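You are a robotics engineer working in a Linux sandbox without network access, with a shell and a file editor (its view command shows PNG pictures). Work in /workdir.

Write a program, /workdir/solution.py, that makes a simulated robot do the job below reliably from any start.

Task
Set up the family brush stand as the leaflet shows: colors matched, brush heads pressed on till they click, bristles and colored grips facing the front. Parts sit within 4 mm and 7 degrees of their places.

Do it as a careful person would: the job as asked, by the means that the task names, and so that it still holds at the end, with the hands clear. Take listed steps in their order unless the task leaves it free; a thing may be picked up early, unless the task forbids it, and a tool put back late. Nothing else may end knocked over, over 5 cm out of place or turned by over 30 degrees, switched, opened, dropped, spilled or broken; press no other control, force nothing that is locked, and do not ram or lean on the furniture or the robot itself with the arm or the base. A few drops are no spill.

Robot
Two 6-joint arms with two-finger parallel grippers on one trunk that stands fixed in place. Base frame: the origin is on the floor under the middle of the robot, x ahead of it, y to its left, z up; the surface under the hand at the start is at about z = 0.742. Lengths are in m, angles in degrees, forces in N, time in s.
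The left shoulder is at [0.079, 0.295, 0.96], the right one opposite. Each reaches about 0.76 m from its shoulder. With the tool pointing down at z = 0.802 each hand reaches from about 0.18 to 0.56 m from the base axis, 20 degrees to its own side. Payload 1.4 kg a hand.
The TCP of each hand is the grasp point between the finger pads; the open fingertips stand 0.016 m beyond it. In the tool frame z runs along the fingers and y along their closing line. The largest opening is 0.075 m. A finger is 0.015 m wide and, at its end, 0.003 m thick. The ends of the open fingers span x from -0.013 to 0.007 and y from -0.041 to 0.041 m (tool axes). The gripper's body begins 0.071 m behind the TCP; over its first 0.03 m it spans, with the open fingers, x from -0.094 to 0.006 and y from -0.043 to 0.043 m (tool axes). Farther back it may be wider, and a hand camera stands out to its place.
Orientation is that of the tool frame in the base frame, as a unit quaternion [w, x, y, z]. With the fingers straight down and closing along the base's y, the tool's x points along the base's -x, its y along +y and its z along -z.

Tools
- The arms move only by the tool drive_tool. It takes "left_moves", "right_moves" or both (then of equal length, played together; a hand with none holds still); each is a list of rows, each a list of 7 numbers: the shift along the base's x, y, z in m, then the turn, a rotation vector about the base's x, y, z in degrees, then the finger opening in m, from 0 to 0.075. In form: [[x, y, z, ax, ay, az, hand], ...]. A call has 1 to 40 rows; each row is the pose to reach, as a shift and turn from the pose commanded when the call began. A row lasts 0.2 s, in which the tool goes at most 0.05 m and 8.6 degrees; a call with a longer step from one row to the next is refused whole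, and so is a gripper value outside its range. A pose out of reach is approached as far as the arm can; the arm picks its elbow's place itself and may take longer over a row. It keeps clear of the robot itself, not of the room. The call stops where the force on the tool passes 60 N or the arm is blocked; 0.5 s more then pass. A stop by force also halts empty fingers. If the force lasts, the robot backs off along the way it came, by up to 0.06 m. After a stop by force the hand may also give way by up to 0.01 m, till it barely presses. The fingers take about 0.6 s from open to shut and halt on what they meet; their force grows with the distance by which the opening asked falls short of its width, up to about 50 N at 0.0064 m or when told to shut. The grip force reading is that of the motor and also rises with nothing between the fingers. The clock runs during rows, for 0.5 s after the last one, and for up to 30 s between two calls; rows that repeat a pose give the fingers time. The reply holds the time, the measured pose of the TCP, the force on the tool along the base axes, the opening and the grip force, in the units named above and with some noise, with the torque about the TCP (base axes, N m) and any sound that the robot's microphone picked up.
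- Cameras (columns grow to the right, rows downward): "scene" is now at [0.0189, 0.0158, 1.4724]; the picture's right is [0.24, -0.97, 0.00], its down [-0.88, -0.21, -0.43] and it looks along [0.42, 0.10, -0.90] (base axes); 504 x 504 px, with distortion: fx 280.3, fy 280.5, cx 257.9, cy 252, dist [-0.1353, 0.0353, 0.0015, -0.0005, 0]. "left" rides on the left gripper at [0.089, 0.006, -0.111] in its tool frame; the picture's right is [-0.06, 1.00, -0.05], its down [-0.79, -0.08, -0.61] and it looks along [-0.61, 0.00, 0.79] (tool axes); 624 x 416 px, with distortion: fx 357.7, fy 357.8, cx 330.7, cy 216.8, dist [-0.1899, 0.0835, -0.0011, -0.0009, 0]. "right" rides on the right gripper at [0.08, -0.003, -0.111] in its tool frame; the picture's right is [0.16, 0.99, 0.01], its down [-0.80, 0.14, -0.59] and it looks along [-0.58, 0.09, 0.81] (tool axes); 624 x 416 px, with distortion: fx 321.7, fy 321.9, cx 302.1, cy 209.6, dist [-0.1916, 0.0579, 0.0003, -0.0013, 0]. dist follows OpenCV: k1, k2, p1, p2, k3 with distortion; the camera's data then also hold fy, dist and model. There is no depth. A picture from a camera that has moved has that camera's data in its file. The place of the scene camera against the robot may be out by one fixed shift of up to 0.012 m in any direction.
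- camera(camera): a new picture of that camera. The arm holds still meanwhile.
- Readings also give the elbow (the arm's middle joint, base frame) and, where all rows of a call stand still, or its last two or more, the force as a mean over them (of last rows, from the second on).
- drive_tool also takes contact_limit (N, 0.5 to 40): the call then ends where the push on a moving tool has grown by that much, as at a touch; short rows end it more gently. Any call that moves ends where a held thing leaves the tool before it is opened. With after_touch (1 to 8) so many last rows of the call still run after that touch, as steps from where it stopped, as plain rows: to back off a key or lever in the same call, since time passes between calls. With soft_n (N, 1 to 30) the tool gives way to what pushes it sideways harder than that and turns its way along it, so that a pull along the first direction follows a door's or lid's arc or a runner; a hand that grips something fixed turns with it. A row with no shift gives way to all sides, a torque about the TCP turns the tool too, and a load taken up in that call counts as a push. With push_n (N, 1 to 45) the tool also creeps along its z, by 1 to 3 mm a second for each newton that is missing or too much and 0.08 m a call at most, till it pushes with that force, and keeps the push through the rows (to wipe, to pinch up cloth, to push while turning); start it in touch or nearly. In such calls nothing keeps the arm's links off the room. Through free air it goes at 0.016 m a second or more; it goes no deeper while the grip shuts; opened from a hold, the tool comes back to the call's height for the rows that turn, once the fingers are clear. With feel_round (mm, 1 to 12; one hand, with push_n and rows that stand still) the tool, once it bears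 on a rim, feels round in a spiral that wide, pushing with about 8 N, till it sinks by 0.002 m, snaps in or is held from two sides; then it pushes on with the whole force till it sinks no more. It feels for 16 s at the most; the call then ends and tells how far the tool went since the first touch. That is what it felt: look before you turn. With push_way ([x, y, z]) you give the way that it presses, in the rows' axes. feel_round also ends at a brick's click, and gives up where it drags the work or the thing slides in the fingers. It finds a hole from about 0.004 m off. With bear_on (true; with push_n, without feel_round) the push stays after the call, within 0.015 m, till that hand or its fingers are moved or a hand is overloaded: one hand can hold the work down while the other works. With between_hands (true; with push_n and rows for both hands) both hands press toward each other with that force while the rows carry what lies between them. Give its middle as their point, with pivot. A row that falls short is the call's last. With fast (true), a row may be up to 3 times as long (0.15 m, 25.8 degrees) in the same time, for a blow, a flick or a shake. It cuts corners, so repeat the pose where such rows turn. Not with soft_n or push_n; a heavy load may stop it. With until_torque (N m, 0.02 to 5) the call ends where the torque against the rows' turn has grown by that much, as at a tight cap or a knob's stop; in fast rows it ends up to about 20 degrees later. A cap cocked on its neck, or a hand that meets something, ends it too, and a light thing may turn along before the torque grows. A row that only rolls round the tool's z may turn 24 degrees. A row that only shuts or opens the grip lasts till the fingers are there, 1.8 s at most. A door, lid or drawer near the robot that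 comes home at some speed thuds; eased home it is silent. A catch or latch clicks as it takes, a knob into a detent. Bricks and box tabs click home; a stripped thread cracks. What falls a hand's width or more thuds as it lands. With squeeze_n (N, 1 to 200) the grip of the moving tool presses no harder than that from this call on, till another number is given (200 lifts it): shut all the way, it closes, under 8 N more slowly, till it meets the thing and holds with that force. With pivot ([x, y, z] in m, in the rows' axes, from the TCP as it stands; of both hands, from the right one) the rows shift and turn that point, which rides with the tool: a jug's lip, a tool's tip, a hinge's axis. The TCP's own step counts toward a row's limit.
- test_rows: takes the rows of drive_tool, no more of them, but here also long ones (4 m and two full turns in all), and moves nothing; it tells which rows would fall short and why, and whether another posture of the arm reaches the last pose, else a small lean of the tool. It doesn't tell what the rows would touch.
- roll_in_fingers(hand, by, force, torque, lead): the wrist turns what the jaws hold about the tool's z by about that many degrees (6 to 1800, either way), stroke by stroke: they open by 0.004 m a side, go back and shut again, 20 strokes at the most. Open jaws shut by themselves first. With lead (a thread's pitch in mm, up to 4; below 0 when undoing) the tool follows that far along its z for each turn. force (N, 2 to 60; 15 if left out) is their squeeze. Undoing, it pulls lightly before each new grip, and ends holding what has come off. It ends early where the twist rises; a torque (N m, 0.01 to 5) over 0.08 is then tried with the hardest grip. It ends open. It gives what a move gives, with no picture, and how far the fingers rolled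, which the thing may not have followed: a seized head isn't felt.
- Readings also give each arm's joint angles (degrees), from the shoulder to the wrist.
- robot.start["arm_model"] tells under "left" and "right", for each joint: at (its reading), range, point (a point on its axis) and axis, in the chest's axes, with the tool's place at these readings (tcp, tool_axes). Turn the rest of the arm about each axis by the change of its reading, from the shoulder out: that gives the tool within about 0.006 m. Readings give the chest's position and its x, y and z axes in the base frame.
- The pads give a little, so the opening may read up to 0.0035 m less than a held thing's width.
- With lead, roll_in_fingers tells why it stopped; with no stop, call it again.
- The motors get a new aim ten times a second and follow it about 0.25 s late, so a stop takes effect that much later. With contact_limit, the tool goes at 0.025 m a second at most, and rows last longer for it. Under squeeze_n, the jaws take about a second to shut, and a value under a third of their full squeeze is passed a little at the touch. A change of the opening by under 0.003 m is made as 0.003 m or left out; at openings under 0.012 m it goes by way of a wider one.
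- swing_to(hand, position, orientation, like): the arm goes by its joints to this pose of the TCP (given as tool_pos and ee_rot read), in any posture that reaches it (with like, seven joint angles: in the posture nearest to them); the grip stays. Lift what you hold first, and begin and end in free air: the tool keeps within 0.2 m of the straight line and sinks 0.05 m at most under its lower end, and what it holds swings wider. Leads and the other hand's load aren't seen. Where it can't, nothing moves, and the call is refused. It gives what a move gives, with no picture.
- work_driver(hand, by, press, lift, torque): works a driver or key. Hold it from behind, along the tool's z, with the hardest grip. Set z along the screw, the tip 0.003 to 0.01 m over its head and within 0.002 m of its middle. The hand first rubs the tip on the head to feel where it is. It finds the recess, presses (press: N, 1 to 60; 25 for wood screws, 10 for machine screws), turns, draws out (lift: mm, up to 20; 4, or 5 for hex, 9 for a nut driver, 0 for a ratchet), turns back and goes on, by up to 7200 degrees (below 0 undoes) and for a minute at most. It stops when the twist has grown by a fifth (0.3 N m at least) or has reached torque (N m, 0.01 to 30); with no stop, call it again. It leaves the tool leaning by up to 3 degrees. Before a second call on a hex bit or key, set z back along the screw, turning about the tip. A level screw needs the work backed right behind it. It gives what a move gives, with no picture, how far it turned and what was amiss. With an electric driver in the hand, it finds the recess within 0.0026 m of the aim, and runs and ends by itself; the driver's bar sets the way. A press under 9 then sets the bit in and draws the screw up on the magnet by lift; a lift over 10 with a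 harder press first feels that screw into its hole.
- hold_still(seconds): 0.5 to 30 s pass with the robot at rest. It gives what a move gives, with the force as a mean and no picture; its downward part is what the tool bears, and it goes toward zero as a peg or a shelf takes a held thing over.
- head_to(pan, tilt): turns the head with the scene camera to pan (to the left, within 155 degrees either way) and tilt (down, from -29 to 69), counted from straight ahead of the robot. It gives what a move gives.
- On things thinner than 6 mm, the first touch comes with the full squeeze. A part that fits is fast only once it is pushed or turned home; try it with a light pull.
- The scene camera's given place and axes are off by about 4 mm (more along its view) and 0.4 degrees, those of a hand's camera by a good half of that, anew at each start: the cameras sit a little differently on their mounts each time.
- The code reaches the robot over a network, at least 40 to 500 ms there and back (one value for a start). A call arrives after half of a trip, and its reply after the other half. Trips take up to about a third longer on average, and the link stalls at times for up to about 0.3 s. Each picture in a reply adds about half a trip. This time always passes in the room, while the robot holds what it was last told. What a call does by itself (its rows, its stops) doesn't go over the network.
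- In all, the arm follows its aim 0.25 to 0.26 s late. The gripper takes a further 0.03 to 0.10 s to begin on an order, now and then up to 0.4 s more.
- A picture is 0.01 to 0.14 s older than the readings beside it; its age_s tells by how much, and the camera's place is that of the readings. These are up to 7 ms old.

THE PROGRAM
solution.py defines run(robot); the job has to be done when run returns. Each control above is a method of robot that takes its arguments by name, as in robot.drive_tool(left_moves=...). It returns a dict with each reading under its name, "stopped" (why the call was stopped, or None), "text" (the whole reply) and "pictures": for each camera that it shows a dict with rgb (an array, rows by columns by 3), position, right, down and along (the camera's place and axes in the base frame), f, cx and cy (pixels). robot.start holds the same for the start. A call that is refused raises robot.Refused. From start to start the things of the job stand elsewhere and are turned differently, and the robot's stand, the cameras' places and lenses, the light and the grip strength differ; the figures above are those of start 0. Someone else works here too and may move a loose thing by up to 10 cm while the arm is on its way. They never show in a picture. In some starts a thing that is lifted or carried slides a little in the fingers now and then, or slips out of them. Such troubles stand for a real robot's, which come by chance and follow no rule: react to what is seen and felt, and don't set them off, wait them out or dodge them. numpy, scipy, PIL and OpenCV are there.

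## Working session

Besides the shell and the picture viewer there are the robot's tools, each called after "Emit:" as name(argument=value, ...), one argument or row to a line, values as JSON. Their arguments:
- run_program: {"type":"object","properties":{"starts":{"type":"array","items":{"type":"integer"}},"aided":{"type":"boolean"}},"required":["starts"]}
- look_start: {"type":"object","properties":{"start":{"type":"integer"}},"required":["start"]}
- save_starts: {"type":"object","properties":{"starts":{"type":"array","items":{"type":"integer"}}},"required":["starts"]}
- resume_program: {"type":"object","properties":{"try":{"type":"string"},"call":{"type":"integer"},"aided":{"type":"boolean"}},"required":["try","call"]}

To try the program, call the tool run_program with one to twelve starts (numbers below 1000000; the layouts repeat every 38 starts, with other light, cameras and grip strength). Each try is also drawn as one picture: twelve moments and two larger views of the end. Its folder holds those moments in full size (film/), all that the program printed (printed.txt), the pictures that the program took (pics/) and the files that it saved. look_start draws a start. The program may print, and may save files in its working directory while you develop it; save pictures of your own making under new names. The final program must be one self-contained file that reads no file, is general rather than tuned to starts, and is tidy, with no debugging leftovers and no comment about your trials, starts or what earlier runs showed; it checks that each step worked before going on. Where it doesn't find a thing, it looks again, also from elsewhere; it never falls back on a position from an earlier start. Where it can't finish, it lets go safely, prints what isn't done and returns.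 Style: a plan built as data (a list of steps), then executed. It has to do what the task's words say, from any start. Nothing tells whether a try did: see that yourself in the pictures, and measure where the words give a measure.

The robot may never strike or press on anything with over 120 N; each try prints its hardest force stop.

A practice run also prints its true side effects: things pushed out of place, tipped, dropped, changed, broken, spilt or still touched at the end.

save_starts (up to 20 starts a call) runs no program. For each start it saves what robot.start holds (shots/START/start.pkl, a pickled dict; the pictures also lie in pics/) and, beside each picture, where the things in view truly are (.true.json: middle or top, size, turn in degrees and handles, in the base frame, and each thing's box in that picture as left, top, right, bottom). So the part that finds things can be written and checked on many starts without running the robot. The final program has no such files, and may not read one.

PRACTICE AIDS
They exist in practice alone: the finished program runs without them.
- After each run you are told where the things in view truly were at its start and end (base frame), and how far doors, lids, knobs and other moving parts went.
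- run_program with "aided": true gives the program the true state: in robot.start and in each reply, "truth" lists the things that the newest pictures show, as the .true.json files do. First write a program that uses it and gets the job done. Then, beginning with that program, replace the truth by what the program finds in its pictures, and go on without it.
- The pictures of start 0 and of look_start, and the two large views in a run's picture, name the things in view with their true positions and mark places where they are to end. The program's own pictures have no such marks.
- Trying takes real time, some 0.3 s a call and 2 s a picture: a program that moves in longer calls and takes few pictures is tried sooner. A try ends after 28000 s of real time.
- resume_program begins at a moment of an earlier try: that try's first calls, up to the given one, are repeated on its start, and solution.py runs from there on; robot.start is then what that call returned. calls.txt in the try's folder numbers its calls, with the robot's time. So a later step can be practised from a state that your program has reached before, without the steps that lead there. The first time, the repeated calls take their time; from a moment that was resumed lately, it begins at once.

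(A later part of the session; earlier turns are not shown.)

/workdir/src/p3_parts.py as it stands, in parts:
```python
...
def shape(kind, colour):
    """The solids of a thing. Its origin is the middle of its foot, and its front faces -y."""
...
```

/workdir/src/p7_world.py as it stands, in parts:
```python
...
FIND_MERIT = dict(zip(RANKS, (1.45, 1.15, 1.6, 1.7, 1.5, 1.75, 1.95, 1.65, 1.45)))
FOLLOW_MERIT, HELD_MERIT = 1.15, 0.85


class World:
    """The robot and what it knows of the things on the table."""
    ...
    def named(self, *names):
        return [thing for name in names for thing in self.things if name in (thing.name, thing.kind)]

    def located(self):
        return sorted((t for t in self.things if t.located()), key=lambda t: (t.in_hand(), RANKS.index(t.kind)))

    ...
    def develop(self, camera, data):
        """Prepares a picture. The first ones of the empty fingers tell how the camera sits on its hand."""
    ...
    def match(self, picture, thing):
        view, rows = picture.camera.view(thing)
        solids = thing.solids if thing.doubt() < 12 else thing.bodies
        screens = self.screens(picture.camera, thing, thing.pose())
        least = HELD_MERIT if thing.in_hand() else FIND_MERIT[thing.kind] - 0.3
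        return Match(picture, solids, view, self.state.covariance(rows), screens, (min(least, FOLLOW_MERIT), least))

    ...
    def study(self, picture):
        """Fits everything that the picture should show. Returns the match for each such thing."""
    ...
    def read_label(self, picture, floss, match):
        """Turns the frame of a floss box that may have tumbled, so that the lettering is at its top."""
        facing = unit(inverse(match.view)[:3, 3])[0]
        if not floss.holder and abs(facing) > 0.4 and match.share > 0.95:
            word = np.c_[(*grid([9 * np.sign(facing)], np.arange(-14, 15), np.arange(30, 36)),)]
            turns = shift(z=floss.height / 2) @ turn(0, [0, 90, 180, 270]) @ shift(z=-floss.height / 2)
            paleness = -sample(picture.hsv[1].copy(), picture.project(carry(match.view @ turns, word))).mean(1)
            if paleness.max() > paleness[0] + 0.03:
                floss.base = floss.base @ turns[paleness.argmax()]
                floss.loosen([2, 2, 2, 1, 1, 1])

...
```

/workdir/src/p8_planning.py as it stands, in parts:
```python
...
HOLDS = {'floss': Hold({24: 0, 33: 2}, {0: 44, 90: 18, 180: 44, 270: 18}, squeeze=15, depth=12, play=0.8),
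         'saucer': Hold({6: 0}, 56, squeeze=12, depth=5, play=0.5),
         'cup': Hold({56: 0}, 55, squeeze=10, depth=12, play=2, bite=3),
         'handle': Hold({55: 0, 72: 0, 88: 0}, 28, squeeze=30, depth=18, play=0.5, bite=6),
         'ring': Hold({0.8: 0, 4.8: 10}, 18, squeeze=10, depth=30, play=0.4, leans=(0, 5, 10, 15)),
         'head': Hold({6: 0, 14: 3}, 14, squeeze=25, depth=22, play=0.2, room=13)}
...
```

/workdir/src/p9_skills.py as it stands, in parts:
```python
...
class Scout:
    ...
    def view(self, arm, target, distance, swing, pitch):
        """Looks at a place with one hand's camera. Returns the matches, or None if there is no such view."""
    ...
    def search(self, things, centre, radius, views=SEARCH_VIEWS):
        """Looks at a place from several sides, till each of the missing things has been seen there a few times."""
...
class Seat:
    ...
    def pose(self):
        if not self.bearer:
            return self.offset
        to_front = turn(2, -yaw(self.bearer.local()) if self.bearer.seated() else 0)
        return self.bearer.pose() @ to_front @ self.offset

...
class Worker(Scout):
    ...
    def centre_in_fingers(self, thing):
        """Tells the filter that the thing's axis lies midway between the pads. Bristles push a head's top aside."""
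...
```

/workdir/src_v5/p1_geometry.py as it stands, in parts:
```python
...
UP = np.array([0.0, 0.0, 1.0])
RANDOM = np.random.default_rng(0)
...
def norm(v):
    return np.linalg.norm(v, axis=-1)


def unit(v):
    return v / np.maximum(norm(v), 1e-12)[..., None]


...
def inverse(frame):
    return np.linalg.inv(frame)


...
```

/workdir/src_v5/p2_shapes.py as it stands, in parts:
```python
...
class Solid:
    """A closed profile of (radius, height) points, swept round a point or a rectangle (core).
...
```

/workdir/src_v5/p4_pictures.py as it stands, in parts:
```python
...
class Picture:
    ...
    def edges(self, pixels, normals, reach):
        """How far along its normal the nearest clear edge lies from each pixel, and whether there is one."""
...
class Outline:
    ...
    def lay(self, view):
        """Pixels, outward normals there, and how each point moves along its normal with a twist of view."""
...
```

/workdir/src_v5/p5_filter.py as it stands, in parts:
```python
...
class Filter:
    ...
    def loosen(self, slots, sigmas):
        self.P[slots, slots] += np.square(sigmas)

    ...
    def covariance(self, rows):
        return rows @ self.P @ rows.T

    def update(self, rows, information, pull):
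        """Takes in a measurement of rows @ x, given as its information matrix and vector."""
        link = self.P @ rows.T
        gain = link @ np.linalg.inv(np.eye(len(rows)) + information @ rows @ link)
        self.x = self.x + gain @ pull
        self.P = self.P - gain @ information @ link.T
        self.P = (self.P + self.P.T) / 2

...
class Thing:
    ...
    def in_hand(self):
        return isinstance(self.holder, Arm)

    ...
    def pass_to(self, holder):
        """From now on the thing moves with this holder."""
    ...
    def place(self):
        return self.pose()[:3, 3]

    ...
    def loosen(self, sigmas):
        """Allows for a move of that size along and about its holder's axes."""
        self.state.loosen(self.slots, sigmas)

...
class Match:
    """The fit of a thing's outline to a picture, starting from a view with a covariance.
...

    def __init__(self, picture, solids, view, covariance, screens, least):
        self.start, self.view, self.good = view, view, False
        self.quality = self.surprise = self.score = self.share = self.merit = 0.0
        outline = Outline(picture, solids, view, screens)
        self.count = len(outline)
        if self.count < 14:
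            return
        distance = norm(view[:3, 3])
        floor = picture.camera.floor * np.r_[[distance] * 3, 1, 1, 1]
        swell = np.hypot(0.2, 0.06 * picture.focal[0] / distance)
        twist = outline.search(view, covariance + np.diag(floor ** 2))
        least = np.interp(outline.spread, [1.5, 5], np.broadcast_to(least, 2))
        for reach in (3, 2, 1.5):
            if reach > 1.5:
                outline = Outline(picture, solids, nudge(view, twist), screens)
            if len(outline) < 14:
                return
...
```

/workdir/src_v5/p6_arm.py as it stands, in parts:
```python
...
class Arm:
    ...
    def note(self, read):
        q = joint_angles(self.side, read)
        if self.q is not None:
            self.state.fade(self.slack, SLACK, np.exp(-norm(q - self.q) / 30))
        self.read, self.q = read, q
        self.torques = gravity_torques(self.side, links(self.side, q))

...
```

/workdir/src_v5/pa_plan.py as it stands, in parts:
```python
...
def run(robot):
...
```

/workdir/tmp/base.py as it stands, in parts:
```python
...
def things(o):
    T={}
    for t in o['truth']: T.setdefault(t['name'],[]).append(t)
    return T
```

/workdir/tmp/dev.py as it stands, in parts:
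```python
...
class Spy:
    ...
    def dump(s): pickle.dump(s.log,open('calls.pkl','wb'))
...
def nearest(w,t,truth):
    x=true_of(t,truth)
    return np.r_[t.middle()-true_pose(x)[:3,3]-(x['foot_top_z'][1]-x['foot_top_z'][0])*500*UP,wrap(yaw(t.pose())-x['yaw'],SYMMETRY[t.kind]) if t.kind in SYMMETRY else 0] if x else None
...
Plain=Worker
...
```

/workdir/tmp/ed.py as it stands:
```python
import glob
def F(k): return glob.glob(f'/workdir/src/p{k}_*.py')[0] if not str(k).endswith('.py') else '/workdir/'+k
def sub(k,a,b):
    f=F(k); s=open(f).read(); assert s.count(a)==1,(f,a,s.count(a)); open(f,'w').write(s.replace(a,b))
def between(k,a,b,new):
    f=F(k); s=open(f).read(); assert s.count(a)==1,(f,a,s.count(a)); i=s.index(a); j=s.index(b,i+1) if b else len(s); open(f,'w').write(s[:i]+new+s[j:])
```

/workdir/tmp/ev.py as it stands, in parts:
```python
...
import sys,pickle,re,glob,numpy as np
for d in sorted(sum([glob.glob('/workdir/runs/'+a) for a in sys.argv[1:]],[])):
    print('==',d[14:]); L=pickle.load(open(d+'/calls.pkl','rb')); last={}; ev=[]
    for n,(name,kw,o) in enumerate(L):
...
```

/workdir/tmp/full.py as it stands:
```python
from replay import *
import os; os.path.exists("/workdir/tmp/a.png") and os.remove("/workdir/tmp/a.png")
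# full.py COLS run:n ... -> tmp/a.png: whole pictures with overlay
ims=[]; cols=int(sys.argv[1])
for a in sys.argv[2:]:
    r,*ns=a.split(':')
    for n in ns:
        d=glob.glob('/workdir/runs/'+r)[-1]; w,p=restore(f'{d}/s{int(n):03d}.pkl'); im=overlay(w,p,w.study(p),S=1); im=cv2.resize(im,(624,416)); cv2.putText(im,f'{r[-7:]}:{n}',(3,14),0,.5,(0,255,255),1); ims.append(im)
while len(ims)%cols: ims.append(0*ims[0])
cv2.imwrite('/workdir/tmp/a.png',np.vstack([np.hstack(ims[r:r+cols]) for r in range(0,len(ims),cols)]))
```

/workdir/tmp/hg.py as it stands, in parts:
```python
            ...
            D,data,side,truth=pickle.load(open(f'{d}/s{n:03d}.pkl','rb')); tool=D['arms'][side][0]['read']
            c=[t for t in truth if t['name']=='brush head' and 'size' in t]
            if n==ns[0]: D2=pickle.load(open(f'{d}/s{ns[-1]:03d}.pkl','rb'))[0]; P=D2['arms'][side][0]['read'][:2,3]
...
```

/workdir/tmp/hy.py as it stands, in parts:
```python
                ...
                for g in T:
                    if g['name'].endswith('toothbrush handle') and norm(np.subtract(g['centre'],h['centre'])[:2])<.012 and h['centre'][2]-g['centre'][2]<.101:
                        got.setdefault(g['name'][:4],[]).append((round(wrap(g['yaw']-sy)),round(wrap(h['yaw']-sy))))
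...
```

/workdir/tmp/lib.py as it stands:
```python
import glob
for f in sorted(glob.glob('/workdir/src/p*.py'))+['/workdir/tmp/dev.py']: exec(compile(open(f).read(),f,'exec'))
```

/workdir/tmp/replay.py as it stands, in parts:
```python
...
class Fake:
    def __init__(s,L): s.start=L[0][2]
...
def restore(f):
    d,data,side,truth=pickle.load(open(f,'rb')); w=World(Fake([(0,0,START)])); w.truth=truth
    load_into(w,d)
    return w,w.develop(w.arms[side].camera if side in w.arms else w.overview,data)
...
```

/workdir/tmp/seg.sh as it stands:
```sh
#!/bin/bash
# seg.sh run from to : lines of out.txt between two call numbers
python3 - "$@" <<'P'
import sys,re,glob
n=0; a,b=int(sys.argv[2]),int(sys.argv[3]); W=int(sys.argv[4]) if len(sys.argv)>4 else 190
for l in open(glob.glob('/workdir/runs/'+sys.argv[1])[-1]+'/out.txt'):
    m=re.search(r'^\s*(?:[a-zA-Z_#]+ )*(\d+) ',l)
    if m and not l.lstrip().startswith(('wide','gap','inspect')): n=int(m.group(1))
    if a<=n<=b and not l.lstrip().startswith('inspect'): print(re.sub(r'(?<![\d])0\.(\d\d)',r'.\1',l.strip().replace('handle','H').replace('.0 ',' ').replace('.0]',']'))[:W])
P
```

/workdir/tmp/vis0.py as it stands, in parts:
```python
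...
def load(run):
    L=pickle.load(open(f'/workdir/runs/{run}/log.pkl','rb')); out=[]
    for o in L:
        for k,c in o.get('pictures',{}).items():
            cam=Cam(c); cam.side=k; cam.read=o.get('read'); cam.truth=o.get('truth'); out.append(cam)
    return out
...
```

```bash
cd /workdir; cat > tmp/judge.py <<'E'
# judge.py run... : last true pose of every part against the stand (aided runs)
import sys,pickle,glob,numpy as np
W=lambda a,p=360:(a+p/2)%p-p/2
for d in sorted(sum([glob.glob('/workdir/runs/'+a) for a in sys.argv[1:]],[])):
    L=pickle.load(open(d+'/calls.pkl','rb')); last={}; st=None; snaps=0
    for name,kw,o in L:
        snaps+=o.get('text','').count('heard: snap')
        T=[t for t in o.get('truth',[]) if 'size' in t] if name in('camera','start') else []
        st=next((t for t in T if 'stand' in t['name']),st)
        for t in T:
            a=np.radians(st['yaw']); v=(np.array(t['centre'])-st['centre'])*1000; v=np.array([v[0]*np.cos(a)+v[1]*np.sin(a),-v[0]*np.sin(a)+v[1]*np.cos(a),v[2]])
            k=t['name'].replace('toothbrush ','')
            if k=='brush head':
                if v[2]<170 or abs(v[1])>10: continue
                k=min((-112,'pink'),(-60,'blue'),(-8,'green'),key=lambda s:abs(s[0]-v[0]))[1]+' head'; v[1]+=1.5
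            last[k]=(v,W(t['yaw']-st['yaw']),t['tilt'])
    goal={'floss box':(40,26,180),'gray drip saucer':(104,10.5,0),'yellow rinsing cup':(104,47.5,0)}
    for c,x in (('pink',-112),('blue',-60),('green',-8)): goal.update({c+' handle':(x,87,360),c+' ring':(x,145,0),c+' head':(x,186,360)})
    rows=[]
    for k,(x,z,p) in goal.items():
        v,y,t=last.get(k,(np.zeros(3),0,0)); rows.append((np.linalg.norm(v-[x,0,z]),abs(W(y,p)) if p else 0,t,k))
    a,b,c=[max(rows,key=lambda r:r[i]) for i in range(3)]
    print(d[14:],'OK ' if a[0]<4 and b[1]<7 and c[2]<7 and snaps>=3 else 'FAIL',f'{a[0]:.1f}mm {a[3]}; {b[1]:.0f}deg {b[3]}; tilt {c[2]} {c[3]}; snaps {snaps}')
E
python3 tmp/judge.py '036*' '033*'; N=70 python3 tmp/ev.py '036_*' | sed 's/D:[a-z]*[0-9]* | //g; s/## [0-9]* heard: snap | //g'
```

```text
033_start12 OK  1.9mm green ring; 4deg pink head; tilt 0 floss box; snaps 3
033_start14 OK  2.6mm pink ring; 2deg pink handle; tilt 0 floss box; snaps 3
033_start26 OK  2.9mm yellow rinsing cup; 3deg pink head; tilt 0 floss box; snaps 3
033_start31 FAIL 298.0mm pink ring; 7deg green handle; tilt 11 blue handle; snaps 0
033_start32 OK  2.1mm yellow rinsing cup; 2deg pink head; tilt 0 floss box; snaps 3
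033_start37 FAIL 1.9mm yellow rinsing cup; 10deg pink head; tilt 0 floss box; snaps 3
036_start0 OK  2.6mm yellow rinsing cup; 5deg blue handle; tilt 0 floss box; snaps 3
036_start10 OK  2.8mm yellow rinsing cup; 2deg blue head; tilt 1 green ring; snaps 3
036_start2 OK  2.5mm yellow rinsing cup; 2deg pink head; tilt 1 pink ring; snaps 3
036_start3 OK  3.4mm yellow rinsing cup; 1deg pink head; tilt 1 pink ring; snaps 3
036_start5 OK  2.4mm yellow rinsing cup; 2deg blue handle; tilt 1 green head; snaps 3
036_start7 OK  2.0mm yellow rinsing cup; 2deg green handle; tilt 0 floss box; snaps 3
036_start8 OK  2.4mm yellow rinsing cup; 3deg pink head; tilt 0 floss box; snaps 3
036_start9 OK  2.9mm yellow rinsing cup; 2deg pink handle; tilt 0 floss box; snaps 3
== 036_start0
BLOCKED 104 saucer 3.4 for 0 | BLOCKED 119 saucer 3.7 for 0 | BLOCKED 128 saucer 4.0 for 0 | D:c660
== 036_start10
## stopped 132 stopped in row 6 (left hand): the held thing left the tool; the commanded pose is now the measu | TROUBLE 133 the left arm was stopped in row 6 (left hand): the held thing left the tool; the commanded pose is | MOVED brush 190-192 [-5.  3.  0.] | TROUBLE 278 the green handle may have turned grasp, grasp, reach, reach, confirm | TROUBLE 493 out of reach insert, insert, bring, glide, line | D:c770
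== 036_start2
D:c637
== 036_start3
MOVED handle 198-200 [-3.  2. -1.] | MOVED head 334-342 [2. 4. 0.] | TROUBLE 466 the head does not click press | BLOCKED 579 head 20.4 for 15 | D:c689
== 036_start5
MOVED brush 77-81 [ 1.  4. -2.] | BLOCKED 328 green ring 6.6 for 0 | D:c618
== 036_start7
TROUBLE 302 the pink ring is not where it was grasp, grasp, reach, reach, confirm | BLOCKED 361 pink ring 6.6 for 0 | MOVED head 391-399 [ 0. -5.  0.] | BLOCKED 435 blue ring 6.7 for 0 | MOVED head 548-550 [2. 3. 0.] | ## stopped 729 stopped in row 16 (right hand): the force on the tool passed its limit at 60 N (the readings ar | D:c835
== 036_start8
MOVED handle 226-228 [-3.  0.  0.] | D:c567
== 036_start9
MOVED head 417-419 [3. 1. 0.] | D:c588
```

```bash
cd /workdir; for s in 3 9 10; do grep -A9 'insert .* cup' runs/036_start$s/out.txt | grep -v inspect | sed 's/saucer([^)]*)//; s/\.0 / /g' | cut -c1-170 | head -9; done; tmp/seg.sh '036_*t3' 440 500 200
```

```text
 insert 105 cup ending -120,0
    107 r  cup(166,0.68,1.49,0) [-0.6 -2.9 7.1 0.0] [-1.5 -3 6.4 0.0] est[-0.2 -2 21.2 -0.2 0.4 -0.8] true[-1 -2 20.3 -48.0] tilt 1,0
    109 r  cup(129,0.74,1.58,0) [-1.2 -2.9 6.4 0.0] [-1.4 -3 6.5 0.0] est[-1.9 -0.8 13.4 0 0.5 -0.1] true[-2 -1 13.3 -47.0] tilt 1,0
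    113 r  cup(134,0.78,1.56,1) [-1 -2.3 7.3 0.0] [-1.5 -2.9 6.5 0.0] est[0.9 -0.8 15.3 -0.5 -0.4 0.7] true[0 -1 14.3 -47.0] tilt 1,0
    120 r  cup(130,0.69,1.56,1) [-0.9 -3.3 7.1 0.0] [-1.5 -3 6.6 0.0] est[-0.4 1.2 15 0.6 0.2 -1.4] true[-1 1 14.3 -48.0] tilt 1,0
    124 r  cup(99,0.78,1.51,0) [-1.3 -3.3 7.1 0.0] [-0.5 -3.1 6.6 0.0] est[-1.9 -1.4 0.9 -0.4 0.3 -0.6] true[-1 -1 0.3 -47.0] tilt 1,0
    126 r  cup(99,0.81,1.49,1) [-1.3 -3.1 7.1 0.0] [-0.5 -3.1 6.6 0.0] est[-1.9 0.1 0.5 -0 0.3 -0.2] true[-1 0 0.3 -45.0] tilt 0,0
    130 r cup(168,0.77,1.36,2)  [-0.8 -3.3 6.3 0.0] [-0.3 -3.3 6.6 0.0] est[-2.2 -0.3 -0.3 -0.5 1.2 -0.2] true[-1 0 0.3 -45.0] tilt 0,0
DONE 130 245s cup est[-1.8 -0.1 -0 0.4 0.1 -120.2] true[-1 0 0.3 -165.0] tilt 0,0
 insert 92 cup ending -97,0
    94 l  cup(206,0.63,1.23,13) [5.3 5.4 2.5 0.0] [4.1 5.6 3.1 0.0] est[-2.2 -1.9 21.9 0.3 0.6 0.1] true[-3 -2 22.3 -34.5] tilt 1,0
    96 l  cup(205,0.68,1.24,7) [5.9 5.1 2.2 0.0] [4 5.6 3.2 0.0] est[-1.7 1.9 11.5 0.3 0.7 -0.0] true[-3 2 12.3 -34.5] tilt 1,0
    104 l  cup(205,0.66,1.22,3) [5 4.8 2.5 0.0] [3.9 5.5 3.3 0.0] est[1 0.6 14.7 0.2 0 -0.0] true[0 1 15.3 -34.5] tilt 0,0
    106 l  cup(205,0.66,1.21,1) [5.9 4.5 2.5 0.0] [3.9 5.5 3.3 0.0] est[0.7 0.1 14.2 0 0.3 0.4] true[-1 1 15.3 -33.5] tilt 0,0
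    116 l  cup(159,0.77,1.08,5) [6.3 4.9 2.4 0.0] [4.8 5.5 3.4 0.0] est[-1.2 0.4 0.5 0 0.9 0.8] true[-2 1 1.3 -34.5] tilt 1,0
    118 l  cup(158,0.79,1.08,3) [5.5 4.1 2.3 0.0] [3.9 4.6 3.4 0.0] est[-0.7 0.6 -1.1 0.2 0.4 -0.2] true[-2 1 0.3 -34.5] tilt 0,0
    122 l cup(176,0.76,1.20,4)  [5.3 4.9 2.1 0.0] [4 4.9 3.4 0.0] est[-1.3 1.3 -1.3 0.4 0.8 -0.2] true[-2 1 0.3 -34.5] tilt 0,0
DONE 122 241s cup est[-1.4 1.3 -0.1 -0.3 0.2 -97.7] true[-2 1 0.3 -132.0] tilt 0,0
 insert 104 cup ending 75,0
    106 l  cup(186,0.73,1.12,0) [-4.6 1.3 4 0.0] [-5.1 1.6 3.4 0.0] est[-3.8 -3.2 25.1 0 0.4 -0.3] true[-4 -3 24.3 -60.0] tilt 1,0
    108 l  cup(186,0.74,1.17,2) [-4.2 0.3 3.7 0.0] [-5 1.4 3.6 0.0] est[-0.2 -0 13.6 0 0.1 0.1] true[-1 1 13.3 -60.0] tilt 1,0
    110 l  cup(155,0.74,1.15,1) [-4.1 0.2 3.6 0.0] [-4 0.4 3.7 0.0] est[-1.2 0.9 3.4 0.1 0.2 0.5] true[-1 1 3.3 -60.0] tilt 1,0
    112 l  cup(147,0.90,1.16,1) [-4.6 0.8 3.5 0.0] [-4.1 0.6 3.8 0.0] est[-1.7 1.4 -0.3 0.3 0.3 0.2] true[-1 1 -0.7 -62.0] tilt 1,0
    116 l cup(174,0.76,1.11,2)  [-4.2 0.7 3.5 0.0] [-4.2 1.1 3.8 0.0] est[-2 1.5 -0.4 -0 0 0.4] true[-2 2 0.3 -62.0] tilt 0,0
DONE 116 224s cup est[-1.9 1.4 -0 0 -0 75.4] true[-2 2 0.3 13.0] tilt 0,0
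 grasp 116 pink handle left pitch 40 z 103 q [-1.5 9.9 129.6 -5.3 83.3 -6.9] doubt 0.9
    119 l pinkhandle(231,0.86,1.17,2) [-6.1 3 3.9 -70.5] 
445 r greenH(106,.81,1.21,0) head(93,.70,.49,0) [1.1 -3.1 4.1 -1.3] [-1.3 -4.5 6.6 -0.4] est[0.8 0.5 25.2 0.8 0.2 0.1] true[-1.4 -1.5 27 2] tilt 2,0
455 r greenH(86,.80,1.22,11) head(93,.69,.62,0) [0.9 -2.5 3.5 -1.2] [-2.2 -4.5 6.6 -0.4] est[0.7 0 19.1 0.8 -0.2 0.2] true[-2.4 -2.5 22 2] tilt 1,1
wide green H 1.04,3->2.00 [-1.9 3.5 11.5 -0.7 -0.8 -0.4]
wide blue ring .62,8->1.77 [0.8 -0.4 -10.5 1.1 0 0.3]
457 r greenH(93,.78,1.21,10) greenring!(82,.78,1.51,36) head(90,.66,.41,1) [2.9 -2.8 2.3 -1.5] [-5.6 -5.8 5.6 -1.1] est[8.9 3.4 18 2.4 -2.2 -0.1] true[-0.4 -0.5 22 2] tilt 2,4
460 r greenH(84,.79,1.18,16) head(81,.49,.58,0) [2.6 -2.8 2.6 -1.5] [-1.5 -4 6.1 -0.6] est[1.5 -0.1 18.2 0.9 -2.5 -0.1] true[-2.4 -1.5 22 2] tilt 0,2
wide green ring .76,2->2.35 [-0.2 2 3.8 0.1 -1.6 0.8]
462 r greenH(87,.60,.91,5) head(80,.57,.50,1) [-0.1 -3.3 1.8 -0.2] [-4.3 -5.7 6.1 -0.3] est[3.4 1.1 17.4 0.9 -2.8 0.2] true[-0.3 -1.5 22 1] tilt 0,4
wide green H 1.30,4->1.93 [-1.7 1.9 8.3 -0.4 -0.3 -0.6]
464 r greenH(89,.76,1.17,6) head(82,.50,.48,1) [2 -3.7 2.3 -0.5] [-2.5 -4.5 5.6 -0.3] est[3.2 0.9 18.1 1.5 -3.1 -0.1] true[0.7 0.5 22 1] tilt 0,4
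wide green H 1.30,5->2.08 [-1.5 2.1 9.3 -0.5 0.4 -0.4]
466 r greenH(99,.83,1.25,6) head(83,.60,.50,2) [1.9 -3.7 3.1 -0.4] [-1 -4.5 5.4 -0.6] est[3 0.8 19.1 1.6 -4.2 0] true[3.7 1.5 22 0] tilt 0,7
TROUBLE 466 the head does not click ['work_on', 'advance', 'press']
stand_on 467 head [515 70 737.6]
469 r head(81,.62,.87,1) [2.1 -1.4 3.8 0.2] [7 -1.6 6.5 -0.6] est[-34 119.7 -139.3 1.8 -2.7 18.6] true[-24.8 121.3 -137 18] tilt 1,0
471 r head(80,.56,.77,1) [2.8 -1.7 3.4 0] [7 -1.6 6.5 -0.6] est[-27 112.4 -164.7 1.6 -3.2 17.5] true[-18.8 114.3 -162 17] tilt 1,0
474 r head(85,.52,.73,1) [2.9 -1.8 3.7 0.1] [7.1 -1.7 6.5 -0.6] est[-27 112.5 -167.4 1.8 -3.1 17.5] true[-18.8 114.3 -165 17] tilt 1,0
476 r head(81,.57,.63,2) [2.3 -1.1 3.6 1.1] [7.1 -1.7 6.5 -0.6] est[-28.8 112 -172.4 1.6 -2.8 17.6] true[-19.7 113.3 -170 16] tilt 1,0
480 r greenH(74,.57,.72,28) head(127,.76,1.08,3) [4 -1.4 3.2 1.4] [6.6 -2.7 6.5 -1.4] est[-28.2 112.9 -172.9 0.1 -1.7 17.9] true[-20.7 113.3 -170 16] tilt 0,0
483 r head(124,.75,1.26,25) [0.1 -3.7 6 -0.3]
487 l head(105,.86,1.43,2) [-0.3 -3.9 6.4 -0.7]
grasp 487 head right pitch 40 z 21 q [42.5 56.6 80.3 0.4 98.3 6.6] doubt 0.9
491 r head(135,.77,.89,0) [-0.3 -3.9 6.2 -0.7]
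493 r head(165,.81,.86,2) [-0.3 -3.9 6.1 -0.7]
495 r head(171,.87,.71,1) [-0.4 -3.9 6.2 -0.7]
```

```bash
cd /workdir; tmp/seg.sh '036_*t3' 420 445 200; tmp/seg.sh '036_*t3' 496 520 200;  tmp/seg.sh '036_*t3' 560 600 200; cd tmp; python3 full.py 2 036_start3:445:455 && echo ok
```

```text
424 r head(78,.67,.59,7) [-5.4 -4.4 5.1 -1.9]
gap 13.5 in hand [0.9 0 1.1 1.3 1.8 -0.8]
426 r head(92,.70,.67,19) [-5.4 -6.2 4.9 -1.7]
insert 426 head ending 0,0
428 r greenH(97,.72,1.21,0) head(93,.72,.47,3) [0.8 -2.9 4.8 -1.6] [-1.2 -4.5 6.7 -0.5] est[2.7 -1.7 36.9 0.4 -0.2 -0.1] true[0.6 -3.5 39 2] tilt 1,0
430 r greenH(103,.73,1.25,1) head(93,.69,.55,1) [0.4 -2.7 4.1 -1.6] [-1.3 -4.5 6.7 -0.5] est[0.9 -2.9 22.7 -0.4 0.4 -0.2] true[-0.4 -4.5 25 2] tilt 2,0
437 r greenH(105,.79,1.22,1) head(93,.68,.55,1) [1.1 -3.5 4 -1.4] [-1.3 -4.5 6.6 -0.5] est[0.7 -0 23.6 0.6 0.3 0] true[-1.4 -1.5 26 2] tilt 2,0
445 r greenH(106,.81,1.21,0) head(93,.70,.49,0) [1.1 -3.1 4.1 -1.3] [-1.3 -4.5 6.6 -0.4] est[0.8 0.5 25.2 0.8 0.2 0.1] true[-1.4 -1.5 27 2] tilt 2,0
501 r head(108,.94,.60,3) [0.4 -3.2 6.2 -0.7]
gap 13.5 in hand [-0.9 -0.2 -0.2 1.7 -0.8 -0.1]
503 r head(108,.92,.63,1) [-0.5 -3.3 6.1 -0.7]
insert 503 head ending 0,0
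wide green ring .38,11->1.72 [2.1 -5.2 -9.7 1.4 -2.5 0.6]
505 r greenH!(83,.45,.57,8) head(109,.88,.51,1) [5.9 -3.2 10.4 -1.8] [6.2 -3 6.4 -1.5] est[10.9 -0.2 40.8 0.5 -2.1 -0.5] true[15.6 0.5 36 1] tilt 4,0
wide green H 1.06,13->1.97 [1 -5 -1.8 0.1 2.3 -1.1]
wide green ring 1.69,1->2.10 [-0.2 3.2 -9.1 -0.9 -1.7 0.2]
507 r greenH(91,.73,1.24,3) head(106,.92,.40,2) [8.9 -2.1 4.2 -0.2] [4.8 -2.7 6.5 0.8] est[8.7 -0.5 19.6 0.8 1.2 0.1] true[9.7 -0.5 21 0] tilt 5,0
wide cup 1.62,5->1.95 [-0.5 -1.4 6.1 0.2 -0.7 0.6]
wide green H 1.19,3->2.06 [0.4 -4.4 -3.1 0.4 -0.6 0.3]
wide blue ring 1.93,40->1.90 [-0 4.6 2.5 -0.8 -0.2 0.1]
wide green ring 2.19,41->2.21 [-0.8 -3.2 -7.9 -0.8 0.2 -0.6]
516 r greenH(90,.80,1.26,1) head(108,.91,.42,1) [6 -1.9 4.4 -1.1] [2.9 -3.1 6.6 -0] est[0.4 2.4 25.7 0.3 2.6 0.2] true[1.6 1.5 27 1] tilt 6,0
560 r head(166,.90,.74,1) [-5.6 -5.3 6.3 -1.3]
564 r head(73,.78,.85,4) [-5.5 -6.2 5.9 -1.3]
gap 13.5 in hand [-0 -0.3 0.7 2.6 -0.1 -0.2]
566 r head(82,.83,.94,2) [-5 -6.8 5.5 -1.2]
insert 566 head ending 0,0
568 r blueH(102,.67,.79,1) head(82,.74,.90,1) [0.1 -1.8 5.7 -1.6] [-1.8 -4.3 6.8 -0.4] est[1.1 -1.4 32.1 -0.5 0.4 -0.3] true[-0.4 -3.5 33 1] tilt 1,0
570 r blueH(114,.68,.77,1) head(74,.74,.88,1) [0.1 -1.9 5.4 -1.5] [-1.8 -4.3 6.8 -0.4] est[0.2 -1.5 22.8 -0.6 0.5 -0.1] true[-1.4 -3.5 24 1] tilt 2,0
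577 r blueH(110,.71,.87,1) head(75,.75,.88,1) [-0.4 -1.8 6 -1.2] [-1.8 -4.4 6.8 -0.5] est[-0.4 -0.1 24.5 -0.3 0.4 0.1] true[-1.4 -2.5 25 1] tilt 2,0
BLOCKED 579 head 20.4 for 15
581 r blueH(114,.67,.83,1) head(74,.80,.90,1) [1.2 -1.6 5.7 -1.5] [-1.8 -4.4 6.8 -0.5] est[0.6 0.3 27.6 0.1 -0 -0.1] true[-2.4 -2.5 28 1] tilt 3,0
590 r blueH(114,.68,.81,1) head(73,.82,.92,0) [0.3 -2.1 5.9 -1.4] [-1.9 -4.5 6.8 -0.5] est[0.7 -0.6 25.8 -0.5 0.2 -0] true[-1.4 -2.5 26 1] tilt 3,0
594 r blueH(114,.63,.83,2) head(74,.78,.91,0) [1.1 -1.7 5.9 -1.3] [-2 -4.5 6.8 -0.5] est[0.4 0 25.8 -0.4 0.4 0.1] true[-2.4 -2.5 26 1] tilt 3,0
596 r blueH(117,.71,.81,3) head(73,.79,.90,0) [0.5 -2.1 5.6 -1.3] [-1.1 -3.7 6.8 -0.5] est[-0.1 -0.2 14.6 -0.4 0.4 0.1] true[-1.4 -1.5 15 1] tilt 3,0
599 r blueH(123,.73,.78,1) head(73,.79,.98,0) [0.4 -1.9 5.9 -1.3] [-1.1 -3.7 6.8 -0.6] est[0.3 0.1 2.9 -0.2 -0.1 0.1] true[-1.4 -1.5 3 1] tilt 4,1
## 600 heard: snap
wide blue ring 1.31,5->1.67 [0.9 -0.7 -2.4 -0.2 -0.6 0.1]
ok
```

View /workdir/tmp/a.png

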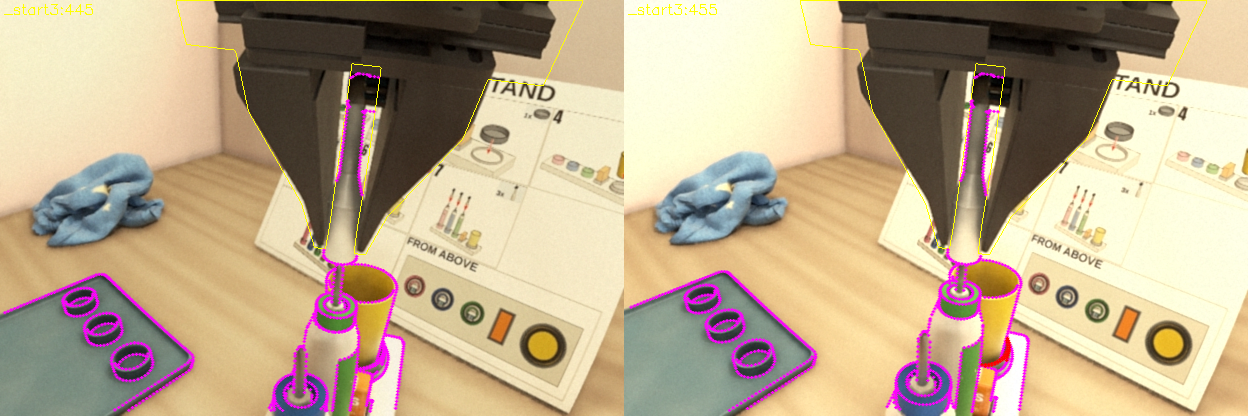

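```bash
cd /workdir/tmp; cat > seq.py <<'E'
# seq.py out kinds run... : replays carries offline; error of part against bearer just before it goes in
from replay import *
import re,os
if os.environ.get('V'): exec(os.environ['V'],shape.__globals__)
R=[]
for d in sorted(sum([glob.glob('/workdir/runs/'+a) for a in sys.argv[3:]],[])):
    L=open(d+'/out.txt').read().splitlines()
    for i,l in enumerate(L):
        m=re.match(r' insert (\d+) (?:\w+ )?(\w+) ending',l)
        if not m or m.group(2) not in sys.argv[2]: continue
        g=max(j for j in range(i) if L[j].startswith('   gap')); ns=[]; kind=m.group(2)
        for k in L[g-1:i+25]:
            mm=re.match(r'    (\d+) [lr] ',k)
            if mm:
                e=re.search(r'true\[(\S+) (\S+) (\S+)',k)
                if e and float(e.group(3))<HOLDS[kind].depth+0.5 and len(ns)>3: break
                ns.append(int(mm.group(1)))
            elif k.startswith(('DONE','TROUBLE','  BLOCK')): break
        if not os.path.exists(f'{d}/s{ns[0]:03d}.pkl'): continue
        w,p=restore(f'{d}/s{ns[0]:03d}.pkl'); a=p.camera.arm; t=a.held
        if not t: continue
        w.study(p); truth=w.truth
        for n in ns[1:]:
            D,data,side,truth=pickle.load(open(f'{d}/s{n:03d}.pkl','rb')); A=D['arms'][side][0]
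            a.note(A['read']); a.command,a.bias,a.gap=A['command'],A['bias'],A['gap']; w.study(w.develop(a.camera,data))
        b=min([x for x in w.located() if x.kind=={'head':'handle','ring':'handle','cup':'saucer'}.get(kind,'stand')],key=lambda x:norm((x.place()-t.place())[:2]))
        e1,e2=nearest(w,t,truth),nearest(w,b,truth)
        if e1 is None or e2 is None: continue
        al=unit((t.place()-a.camera.pose()[:3,3])*[1,1,0]); e=(e1-e2)[:3]
        R.append((d[14:],ns[0],kind,[e@al,e@np.cross(UP,al),e[2]]))
pickle.dump(R,open(sys.argv[1]+'.pkl','wb'))
E
cat > seq2.py <<'E'
import pickle,sys,numpy as np
np.set_printoptions(precision=1,suppress=True,linewidth=200)
for f in sys.argv[1:]:
    R=pickle.load(open(f+'.pkl','rb'))
    for k in sorted({r[2] for r in R}):
        Q=[r for r in R if r[2]==k and np.abs(r[3]).max()<30]; E=np.array([r[3] for r in Q]); o=np.argsort(-np.linalg.norm(E,axis=1))[:3]
        print(f,k,len(E),'mean',E.mean(0),'rms',np.sqrt((E**2).mean(0)).round(2).tolist(),*[f"{Q[i][0].replace('start','')}:{Q[i][1]}{E[i]}" for i in o])
E
cat > e.py <<'E'
from ed import *
sub('5',"def __init__(self, picture, solids, view, covariance, screens, least):","def __init__(self, picture, solids, view, covariance, screens, least, vagueness=1):")
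sub('5',"floor = picture.camera.floor * np.r_[[distance] * 3, 1, 1, 1]","floor = picture.camera.floor * np.r_[[distance] * 3, 1, 1, 1] * vagueness")
sub('7',"""        return Match(picture, solids, view, self.state.covariance(rows), screens, (min(least, FOLLOW_MERIT), least))""",
"""        return Match(picture, solids, view, self.state.covariance(rows), screens, (min(least, FOLLOW_MERIT), least),
                     HELD_VAGUENESS if thing.in_hand() else 1)""")
sub('7',"FOLLOW_MERIT, HELD_MERIT = 1.15, 0.85\n","""FOLLOW_MERIT, HELD_MERIT = 1.15, 0.85
# A held thing looks alike in all pictures, so the errors in its distance do not average out.
HELD_VAGUENESS = np.array([1, 1, 10, 1, 1, 1])
""")
E
python3 e.py; time (V='HELD_VAGUENESS=1' python3 seq.py v1 head,ring,cup '03[36]_*' & python3 seq.py v10 head,ring,cup '03[36]_*'; wait); python3 seq2.py v1 v10
```

```text
v1 cup 14 mean [ 0.9 -0.  -0.2] rms [1.17, 0.42, 0.53] 036_2:116[ 2.3 -0.4 -0.9] 036_9:90[ 2.2 -0.1 -0.7] 036_8:101[ 1.7  0.1 -0.6]
v1 head 41 mean [ 0.1 -0.1 -0.3] rms [1.29, 0.64, 0.69] 036_3:424[ 2.7  0.4 -2.6] 033_26:470[ 3.4  0.3 -1.1] 036_3:564[ 2.8  0.9 -0.8]
v1 ring 45 mean [-1.5  0.1  0.7] rms [2.46, 3.36, 1.08] 033_31:543[-12.1  21.1  -1.6] 033_31:281[-2.6 -4.8 -0. ] 033_31:664[-1.4 -3.2  3.6]
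v10 cup 14 mean [ 1.1 -0.  -0.3] rms [1.33, 0.43, 0.68] 036_8:101[ 2.6  0.1 -0.9] 033_37:124[2.  0.5 0.7] 033_32:114[ 1.7 -0.5 -1. ]
v10 head 41 mean [-0.5 -0.1 -0.1] rms [1.06, 0.68, 0.46] 036_3:622[ 1.7 -1.  -1.4] 036_3:564[ 2.1  0.8 -0.5] 033_37:770[ 2.1 -0.  -0.3]
v10 ring 45 mean [-1.8  0.1  0.7] rms [2.59, 3.31, 1.14] 033_31:543[-11.4  20.9  -2.3] 033_32:300[-5.7  0.3  2.3] 033_31:281[-1.8 -4.8 -0.5]
real	4m3.577s
user	7m34.166s
sys	0m13.019s
```

```bash
cd /workdir/tmp; cat > e.py <<'E'
from ed import *
sub('tmp/seq.py',"ns=[]; kind=m.group(2)\n        for k in L[g-1:i+25]:","ns=[]; kind=m.group(2); g0=max(j for j in range(i) if L[j].startswith(' grasp'))\n        for k in L[g0:i+25]:")
sub('tmp/seq.py',"len(ns)>3","len(ns)>6")
sub('tmp/seq.py',"""; t=a.held
        if not t: continue
""","""; t=None
""")
sub('tmp/seq.py',"""A['gap']; w.study""","""A['gap']
            held=[j for j,x in enumerate(D['things']) if x[1]==side]
            if held and not t:
                t=w.things[held[0]]; t.loosen(shape.__globals__.get('LOOSE',[.8,.8,.4,1.2,1.2,1])); t.pass_to(a); k=Plain.__new__(Plain); k.world=w; k.centre_in_fingers(t)
            w.study""")
sub('tmp/seq.py',"        b=min(","        if not t: continue\n        b=min(")
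sub('tmp/seq.py',"    L=open(","    if d.endswith('t31'): continue\n    L=open(")
E
python3 e.py; cat > var.py <<'E'
shape0=shape
def shape(kind,colour):
    if kind=='ring': return [Solid(np.array([(4.8, 0), (9, 0), (9, 8.2), (5.6, 8.2)])*[SR,1], colour, creases=(2, 3), hidden=(0,))]
    if kind=='cup': return [Solid(np.array([(0, 0), (22.3, 0), (27.6, 79.6), (25.4, 79.6), (20, 3), (0, 3)])*[SC,1], 'yellow')]
    return shape0(kind,colour)
E
time (python3 seq.py v1 ring,cup,head '03[36]_*' & V='SR,SC=1.02,0.99; exec(open("var.py").read())' python3 seq.py v2 ring,cup '03[36]_*'; wait); python3 seq2.py v1 v2
```

```text
v1 cup 13 mean [ 1.   0.  -0.2] rms [1.12, 0.44, 0.58] 036_8:94[ 2.2  0.  -0.8] 036_2:109[ 1.3 -0.3 -0.5] 036_7:106[ 0.6  0.8 -1. ]
v1 head 41 mean [-0.4 -0.1 -0.1] rms [1.04, 0.63, 0.45] 036_3:613[ 2.  -1.  -1.5] 036_3:556[ 2.2  0.8 -0.5] 033_37:761[ 2.  -0.  -0.3]
v1 ring 39 mean [-1.6 -0.1  0.8] rms [2.04, 0.5, 1.02] 033_32:290[-4.7  0.3  1.8] 036_9:285[-3.8  0.4  2.2] 036_8:305[-4.3 -1.   0.4]
v2 cup 13 mean [ 0.5 -0.1 -0. ] rms [0.87, 0.51, 0.48] 036_8:94[ 2.4 -0.1 -0.8] 036_7:106[ 0.3  0.8 -0.7] 036_9:82[ 1.  -0.2 -0.3]
v2 ring 39 mean [-0.9 -0.2  0.5] rms [1.46, 0.51, 0.71] 033_32:290[-4.8  0.3  1.9] 036_8:305[-3.  -1.   0.3] 036_0:337[-2.3 -0.6  1.3]
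real	5m5.132s
user	7m44.108s
sys	0m14.761s
```

```bash
cd /workdir/tmp; cat > rr.py <<'E'
# edge residuals (mm) of ring outlines by edge, for seated rings and for rings on the tray, without fitting the ring's distance
from replay import *
import re,os,collections
A=collections.defaultdict(list)
for d in sorted(glob.glob('/workdir/runs/036_*')):
    L=open(d+'/out.txt').read().splitlines()
    for l in L:
        m=re.match(r'    (\d+) [lr] .*?(\w+)ring\((\d+),',l)
        if not m or int(m.group(3))<45 or RANDOM.random()<.4: continue
        w,p=restore(f'{d}/s{int(m.group(1)):03d}.pkl'); t=w.named(m.group(2)+' ring')[0]
        if not t.located(): continue
        mm=w.study(p).get(t)
        if not(mm and mm.good): continue
        o=mm.outline; px,nr,_=o.lay(mm.view); off,f=p.edges(px,nr,2); off=off*mm.view[2,3]/p.focal[0]; eye=inverse(mm.view)[:3,3]
        st='hand' if t.in_hand() else 'seat' if t.place()[2]>850 else 'tray'
        for r,x,ok in zip(o.rows,off,f):
            c=unit(r[:2])@unit(eye[:2]); rad=norm(r[:2]); key=(round(rad),'top' if r[2]>8.1 else 'bot' if r[2]<.1 else 'side','near' if c>.5 else 'far' if c<-.5 else 'mid')
            if ok: A[st,key].append(x)
for k in sorted(A):
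    if len(A[k])>60: print(k,len(A[k]),np.percentile(A[k],[25,50,75]).round(2))
E
python3 rr.py; python3 zoom.py 6 230 033_start32:290:pinkring 033_start32:300:pinkring 036_start8:309:greenring 036_start8:315:greenring 036_start9:289:greenring 036_start0:341:pinkring 2>&1 | tail -1; tmp=1; ../tmp/seg.sh '033_*32' 286 312 170; ../tmp/seg.sh '036_*8' 300 330 170
```

```text
('hand', (6, 'top', 'far')) 948 [-0.03  0.03  0.11]
('hand', (6, 'top', 'mid')) 925 [-0.07  0.05  0.23]
('hand', (6, 'top', 'near')) 1012 [-0.19 -0.12 -0.01]
('hand', (9, 'bot', 'mid')) 394 [-0.01  0.03  0.1 ]
('hand', (9, 'bot', 'near')) 1526 [-0.11 -0.05 -0.01]
('hand', (9, 'top', 'far')) 1416 [-0.14 -0.06  0.  ]
('hand', (9, 'top', 'near')) 1375 [-0.07 -0.02  0.05]
('seat', (6, 'top', 'mid')) 82 [-0.27 -0.15 -0.04]
('seat', (6, 'top', 'near')) 81 [-0.31 -0.12  0.73]
('seat', (9, 'bot', 'mid')) 92 [-0.01  0.08  0.15]
('seat', (9, 'bot', 'near')) 213 [-0.08  0.01  0.1 ]
('seat', (9, 'side', 'mid')) 185 [0.07 0.17 0.26]
('seat', (9, 'top', 'far')) 116 [-0.05  0.    0.08]
('seat', (9, 'top', 'mid')) 205 [0.04 0.12 0.29]
('seat', (9, 'top', 'near')) 196 [-0.06 -0.    0.07]
('tray', (6, 'top', 'far')) 454 [-0.08 -0.01  0.05]
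('tray', (6, 'top', 'mid')) 443 [-0.13 -0.03  0.06]
('tray', (6, 'top', 'near')) 460 [-0.17 -0.12 -0.04]
('tray', (9, 'bot', 'mid')) 322 [-0.1  -0.04  0.02]
('tray', (9, 'bot', 'near')) 702 [-0.13 -0.05  0.01]
('tray', (9, 'side', 'mid')) 658 [-0.04  0.08  0.16]
('tray', (9, 'top', 'far')) 721 [-0.03  0.03  0.12]
('tray', (9, 'top', 'mid')) 750 [-0.06 -0.    0.05]
('tray', (9, 'top', 'near')) 740 [-0.12 -0.07 -0.03]
FileNotFoundError: [Errno 2] No such file or directory: '/workdir/runs/036_start8/s315.pkl'
286 r pinkring(91,.81,1.55,1) [-7.2 -2.3 12.9 0]
grasp 286 pink ring left pitch 30 z 16 q [38.5 28.3 130.9 -8.8 91.3 2.3] doubt 5.8
290 l pinkring!(85,.89,1.40,55) bluering!(31,.42,1.03,1) [-7.6 -2.7 12.8 0]
292 l pinkring!(98,.91,1.41,55) [-7.6 -2.7 12.8 0]
wide pink ring .83,16->1.89 [4.9 -3.8 -2 0.2 -0 0]
294 l pinkring(108,.77,1.12,12) [-7.2 3.5 10.5 0]
300 l pinkring(69,.80,1.10,6) [-7.8 4.3 10.6 0]
gap 17.3 in hand [0 -1.7 0.5 -0 -0.1 -0.1]
302 l pinkring(66,.67,1.29,1) [-7.4 3.5 10.4 0]
insert 302 pink ring ending 15,0
304 l pinkH(195,.69,1.31,5) pinkring(66,.68,1.24,2) [-6.1 -1.2 9.7 0] [-0.8 -2.1 8 0.5] est[0.7 0.8 42.6 0.2 -0 -0.2] true[6 0 41 -136] tilt 0,0
306 l pinkH(215,.64,1.34,2) pinkring(68,.79,1.27,1) [-5.6 -0.7 9.9 0] [-1 -2.1 8 0.5] est[1.4 0.4 33.3 -0 -0.2 -0] true[6 -1 31 -136] tilt 1,0
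303 l greenH(138,.75,1.16,8) greenring(80,.78,1.48,4) [-0.5 0.4 2.3 0] [-0.7 0.7 3 -0.8] est[-0.2 -0.4 -0.8 0.1 -0.8 0.5] true[0 0 0 60] tilt 0,0
DONE 303 574s green ring est[-0.1 -0.2 -0 -0.2 -0 -29.1] true[0 0 0 30] tilt 0,0
grasp 303 blue ring left pitch 45 z 16 q [55.5 68.3 55 12.3 101.1 19] doubt 9.9
305 l bluering(84,.92,1.49,1) [-4.4 2.1 2.8 0]
307 l bluering(96,.88,1.45,0) [-4.4 2 2.9 0]
309 l bluering(106,.79,1.08,0) [-4.4 2 2.9 0]
317 l bluering(76,.62,.87,2) [-5.3 1.6 3 0]
gap 17.3 in hand [-0.1 -0.2 0.4 0.8 -0.9 -0]
wide blue ring 1.31,1->1.88 [0.1 0.7 -1.3 7.6 3.1 -1]
319 l bluering(68,.76,1.11,10) [-5.8 2.8 4 0]
insert 319 blue ring ending -38,0
321 l blueH(95,.81,1.29,1) bluering(67,.79,1.17,0) [-3.3 1.1 3.7 0] [-1.1 1.4 2.9 -0] est[1.8 -1.3 44.7 0.1 -0.1 -0.4] true[4 -1 42 92.5] tilt 7,0
323 l blueH(101,.89,1.33,1) bluering(66,.71,1.18,1) [-4.1 1.4 3.5 0] [-1.2 1.4 2.9 0] est[0.1 -0 34 0.2 -0.2 -1.5] true[3 0 32 92.5] tilt 7,0
325 l blueH(95,.83,1.20,1) bluering(66,.80,1.12,1) [-4.8 1.8 3.8 0] [-1.2 1.3 2.9 0] est[-1.6 0.5 22.8 0.5 -0 -2.9] true[2 0 20 92.5] tilt 7,0
327 l blueH(111,.72,.88,7) bluering(60,.73,.72,2) [-4.6 1.2 4 0] [-4.1 0.4 2.4 0] est[1.5 0.7 2.5 -0.3 -0.6 1.6] true[2 0 0 95.5] tilt 8,2
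```

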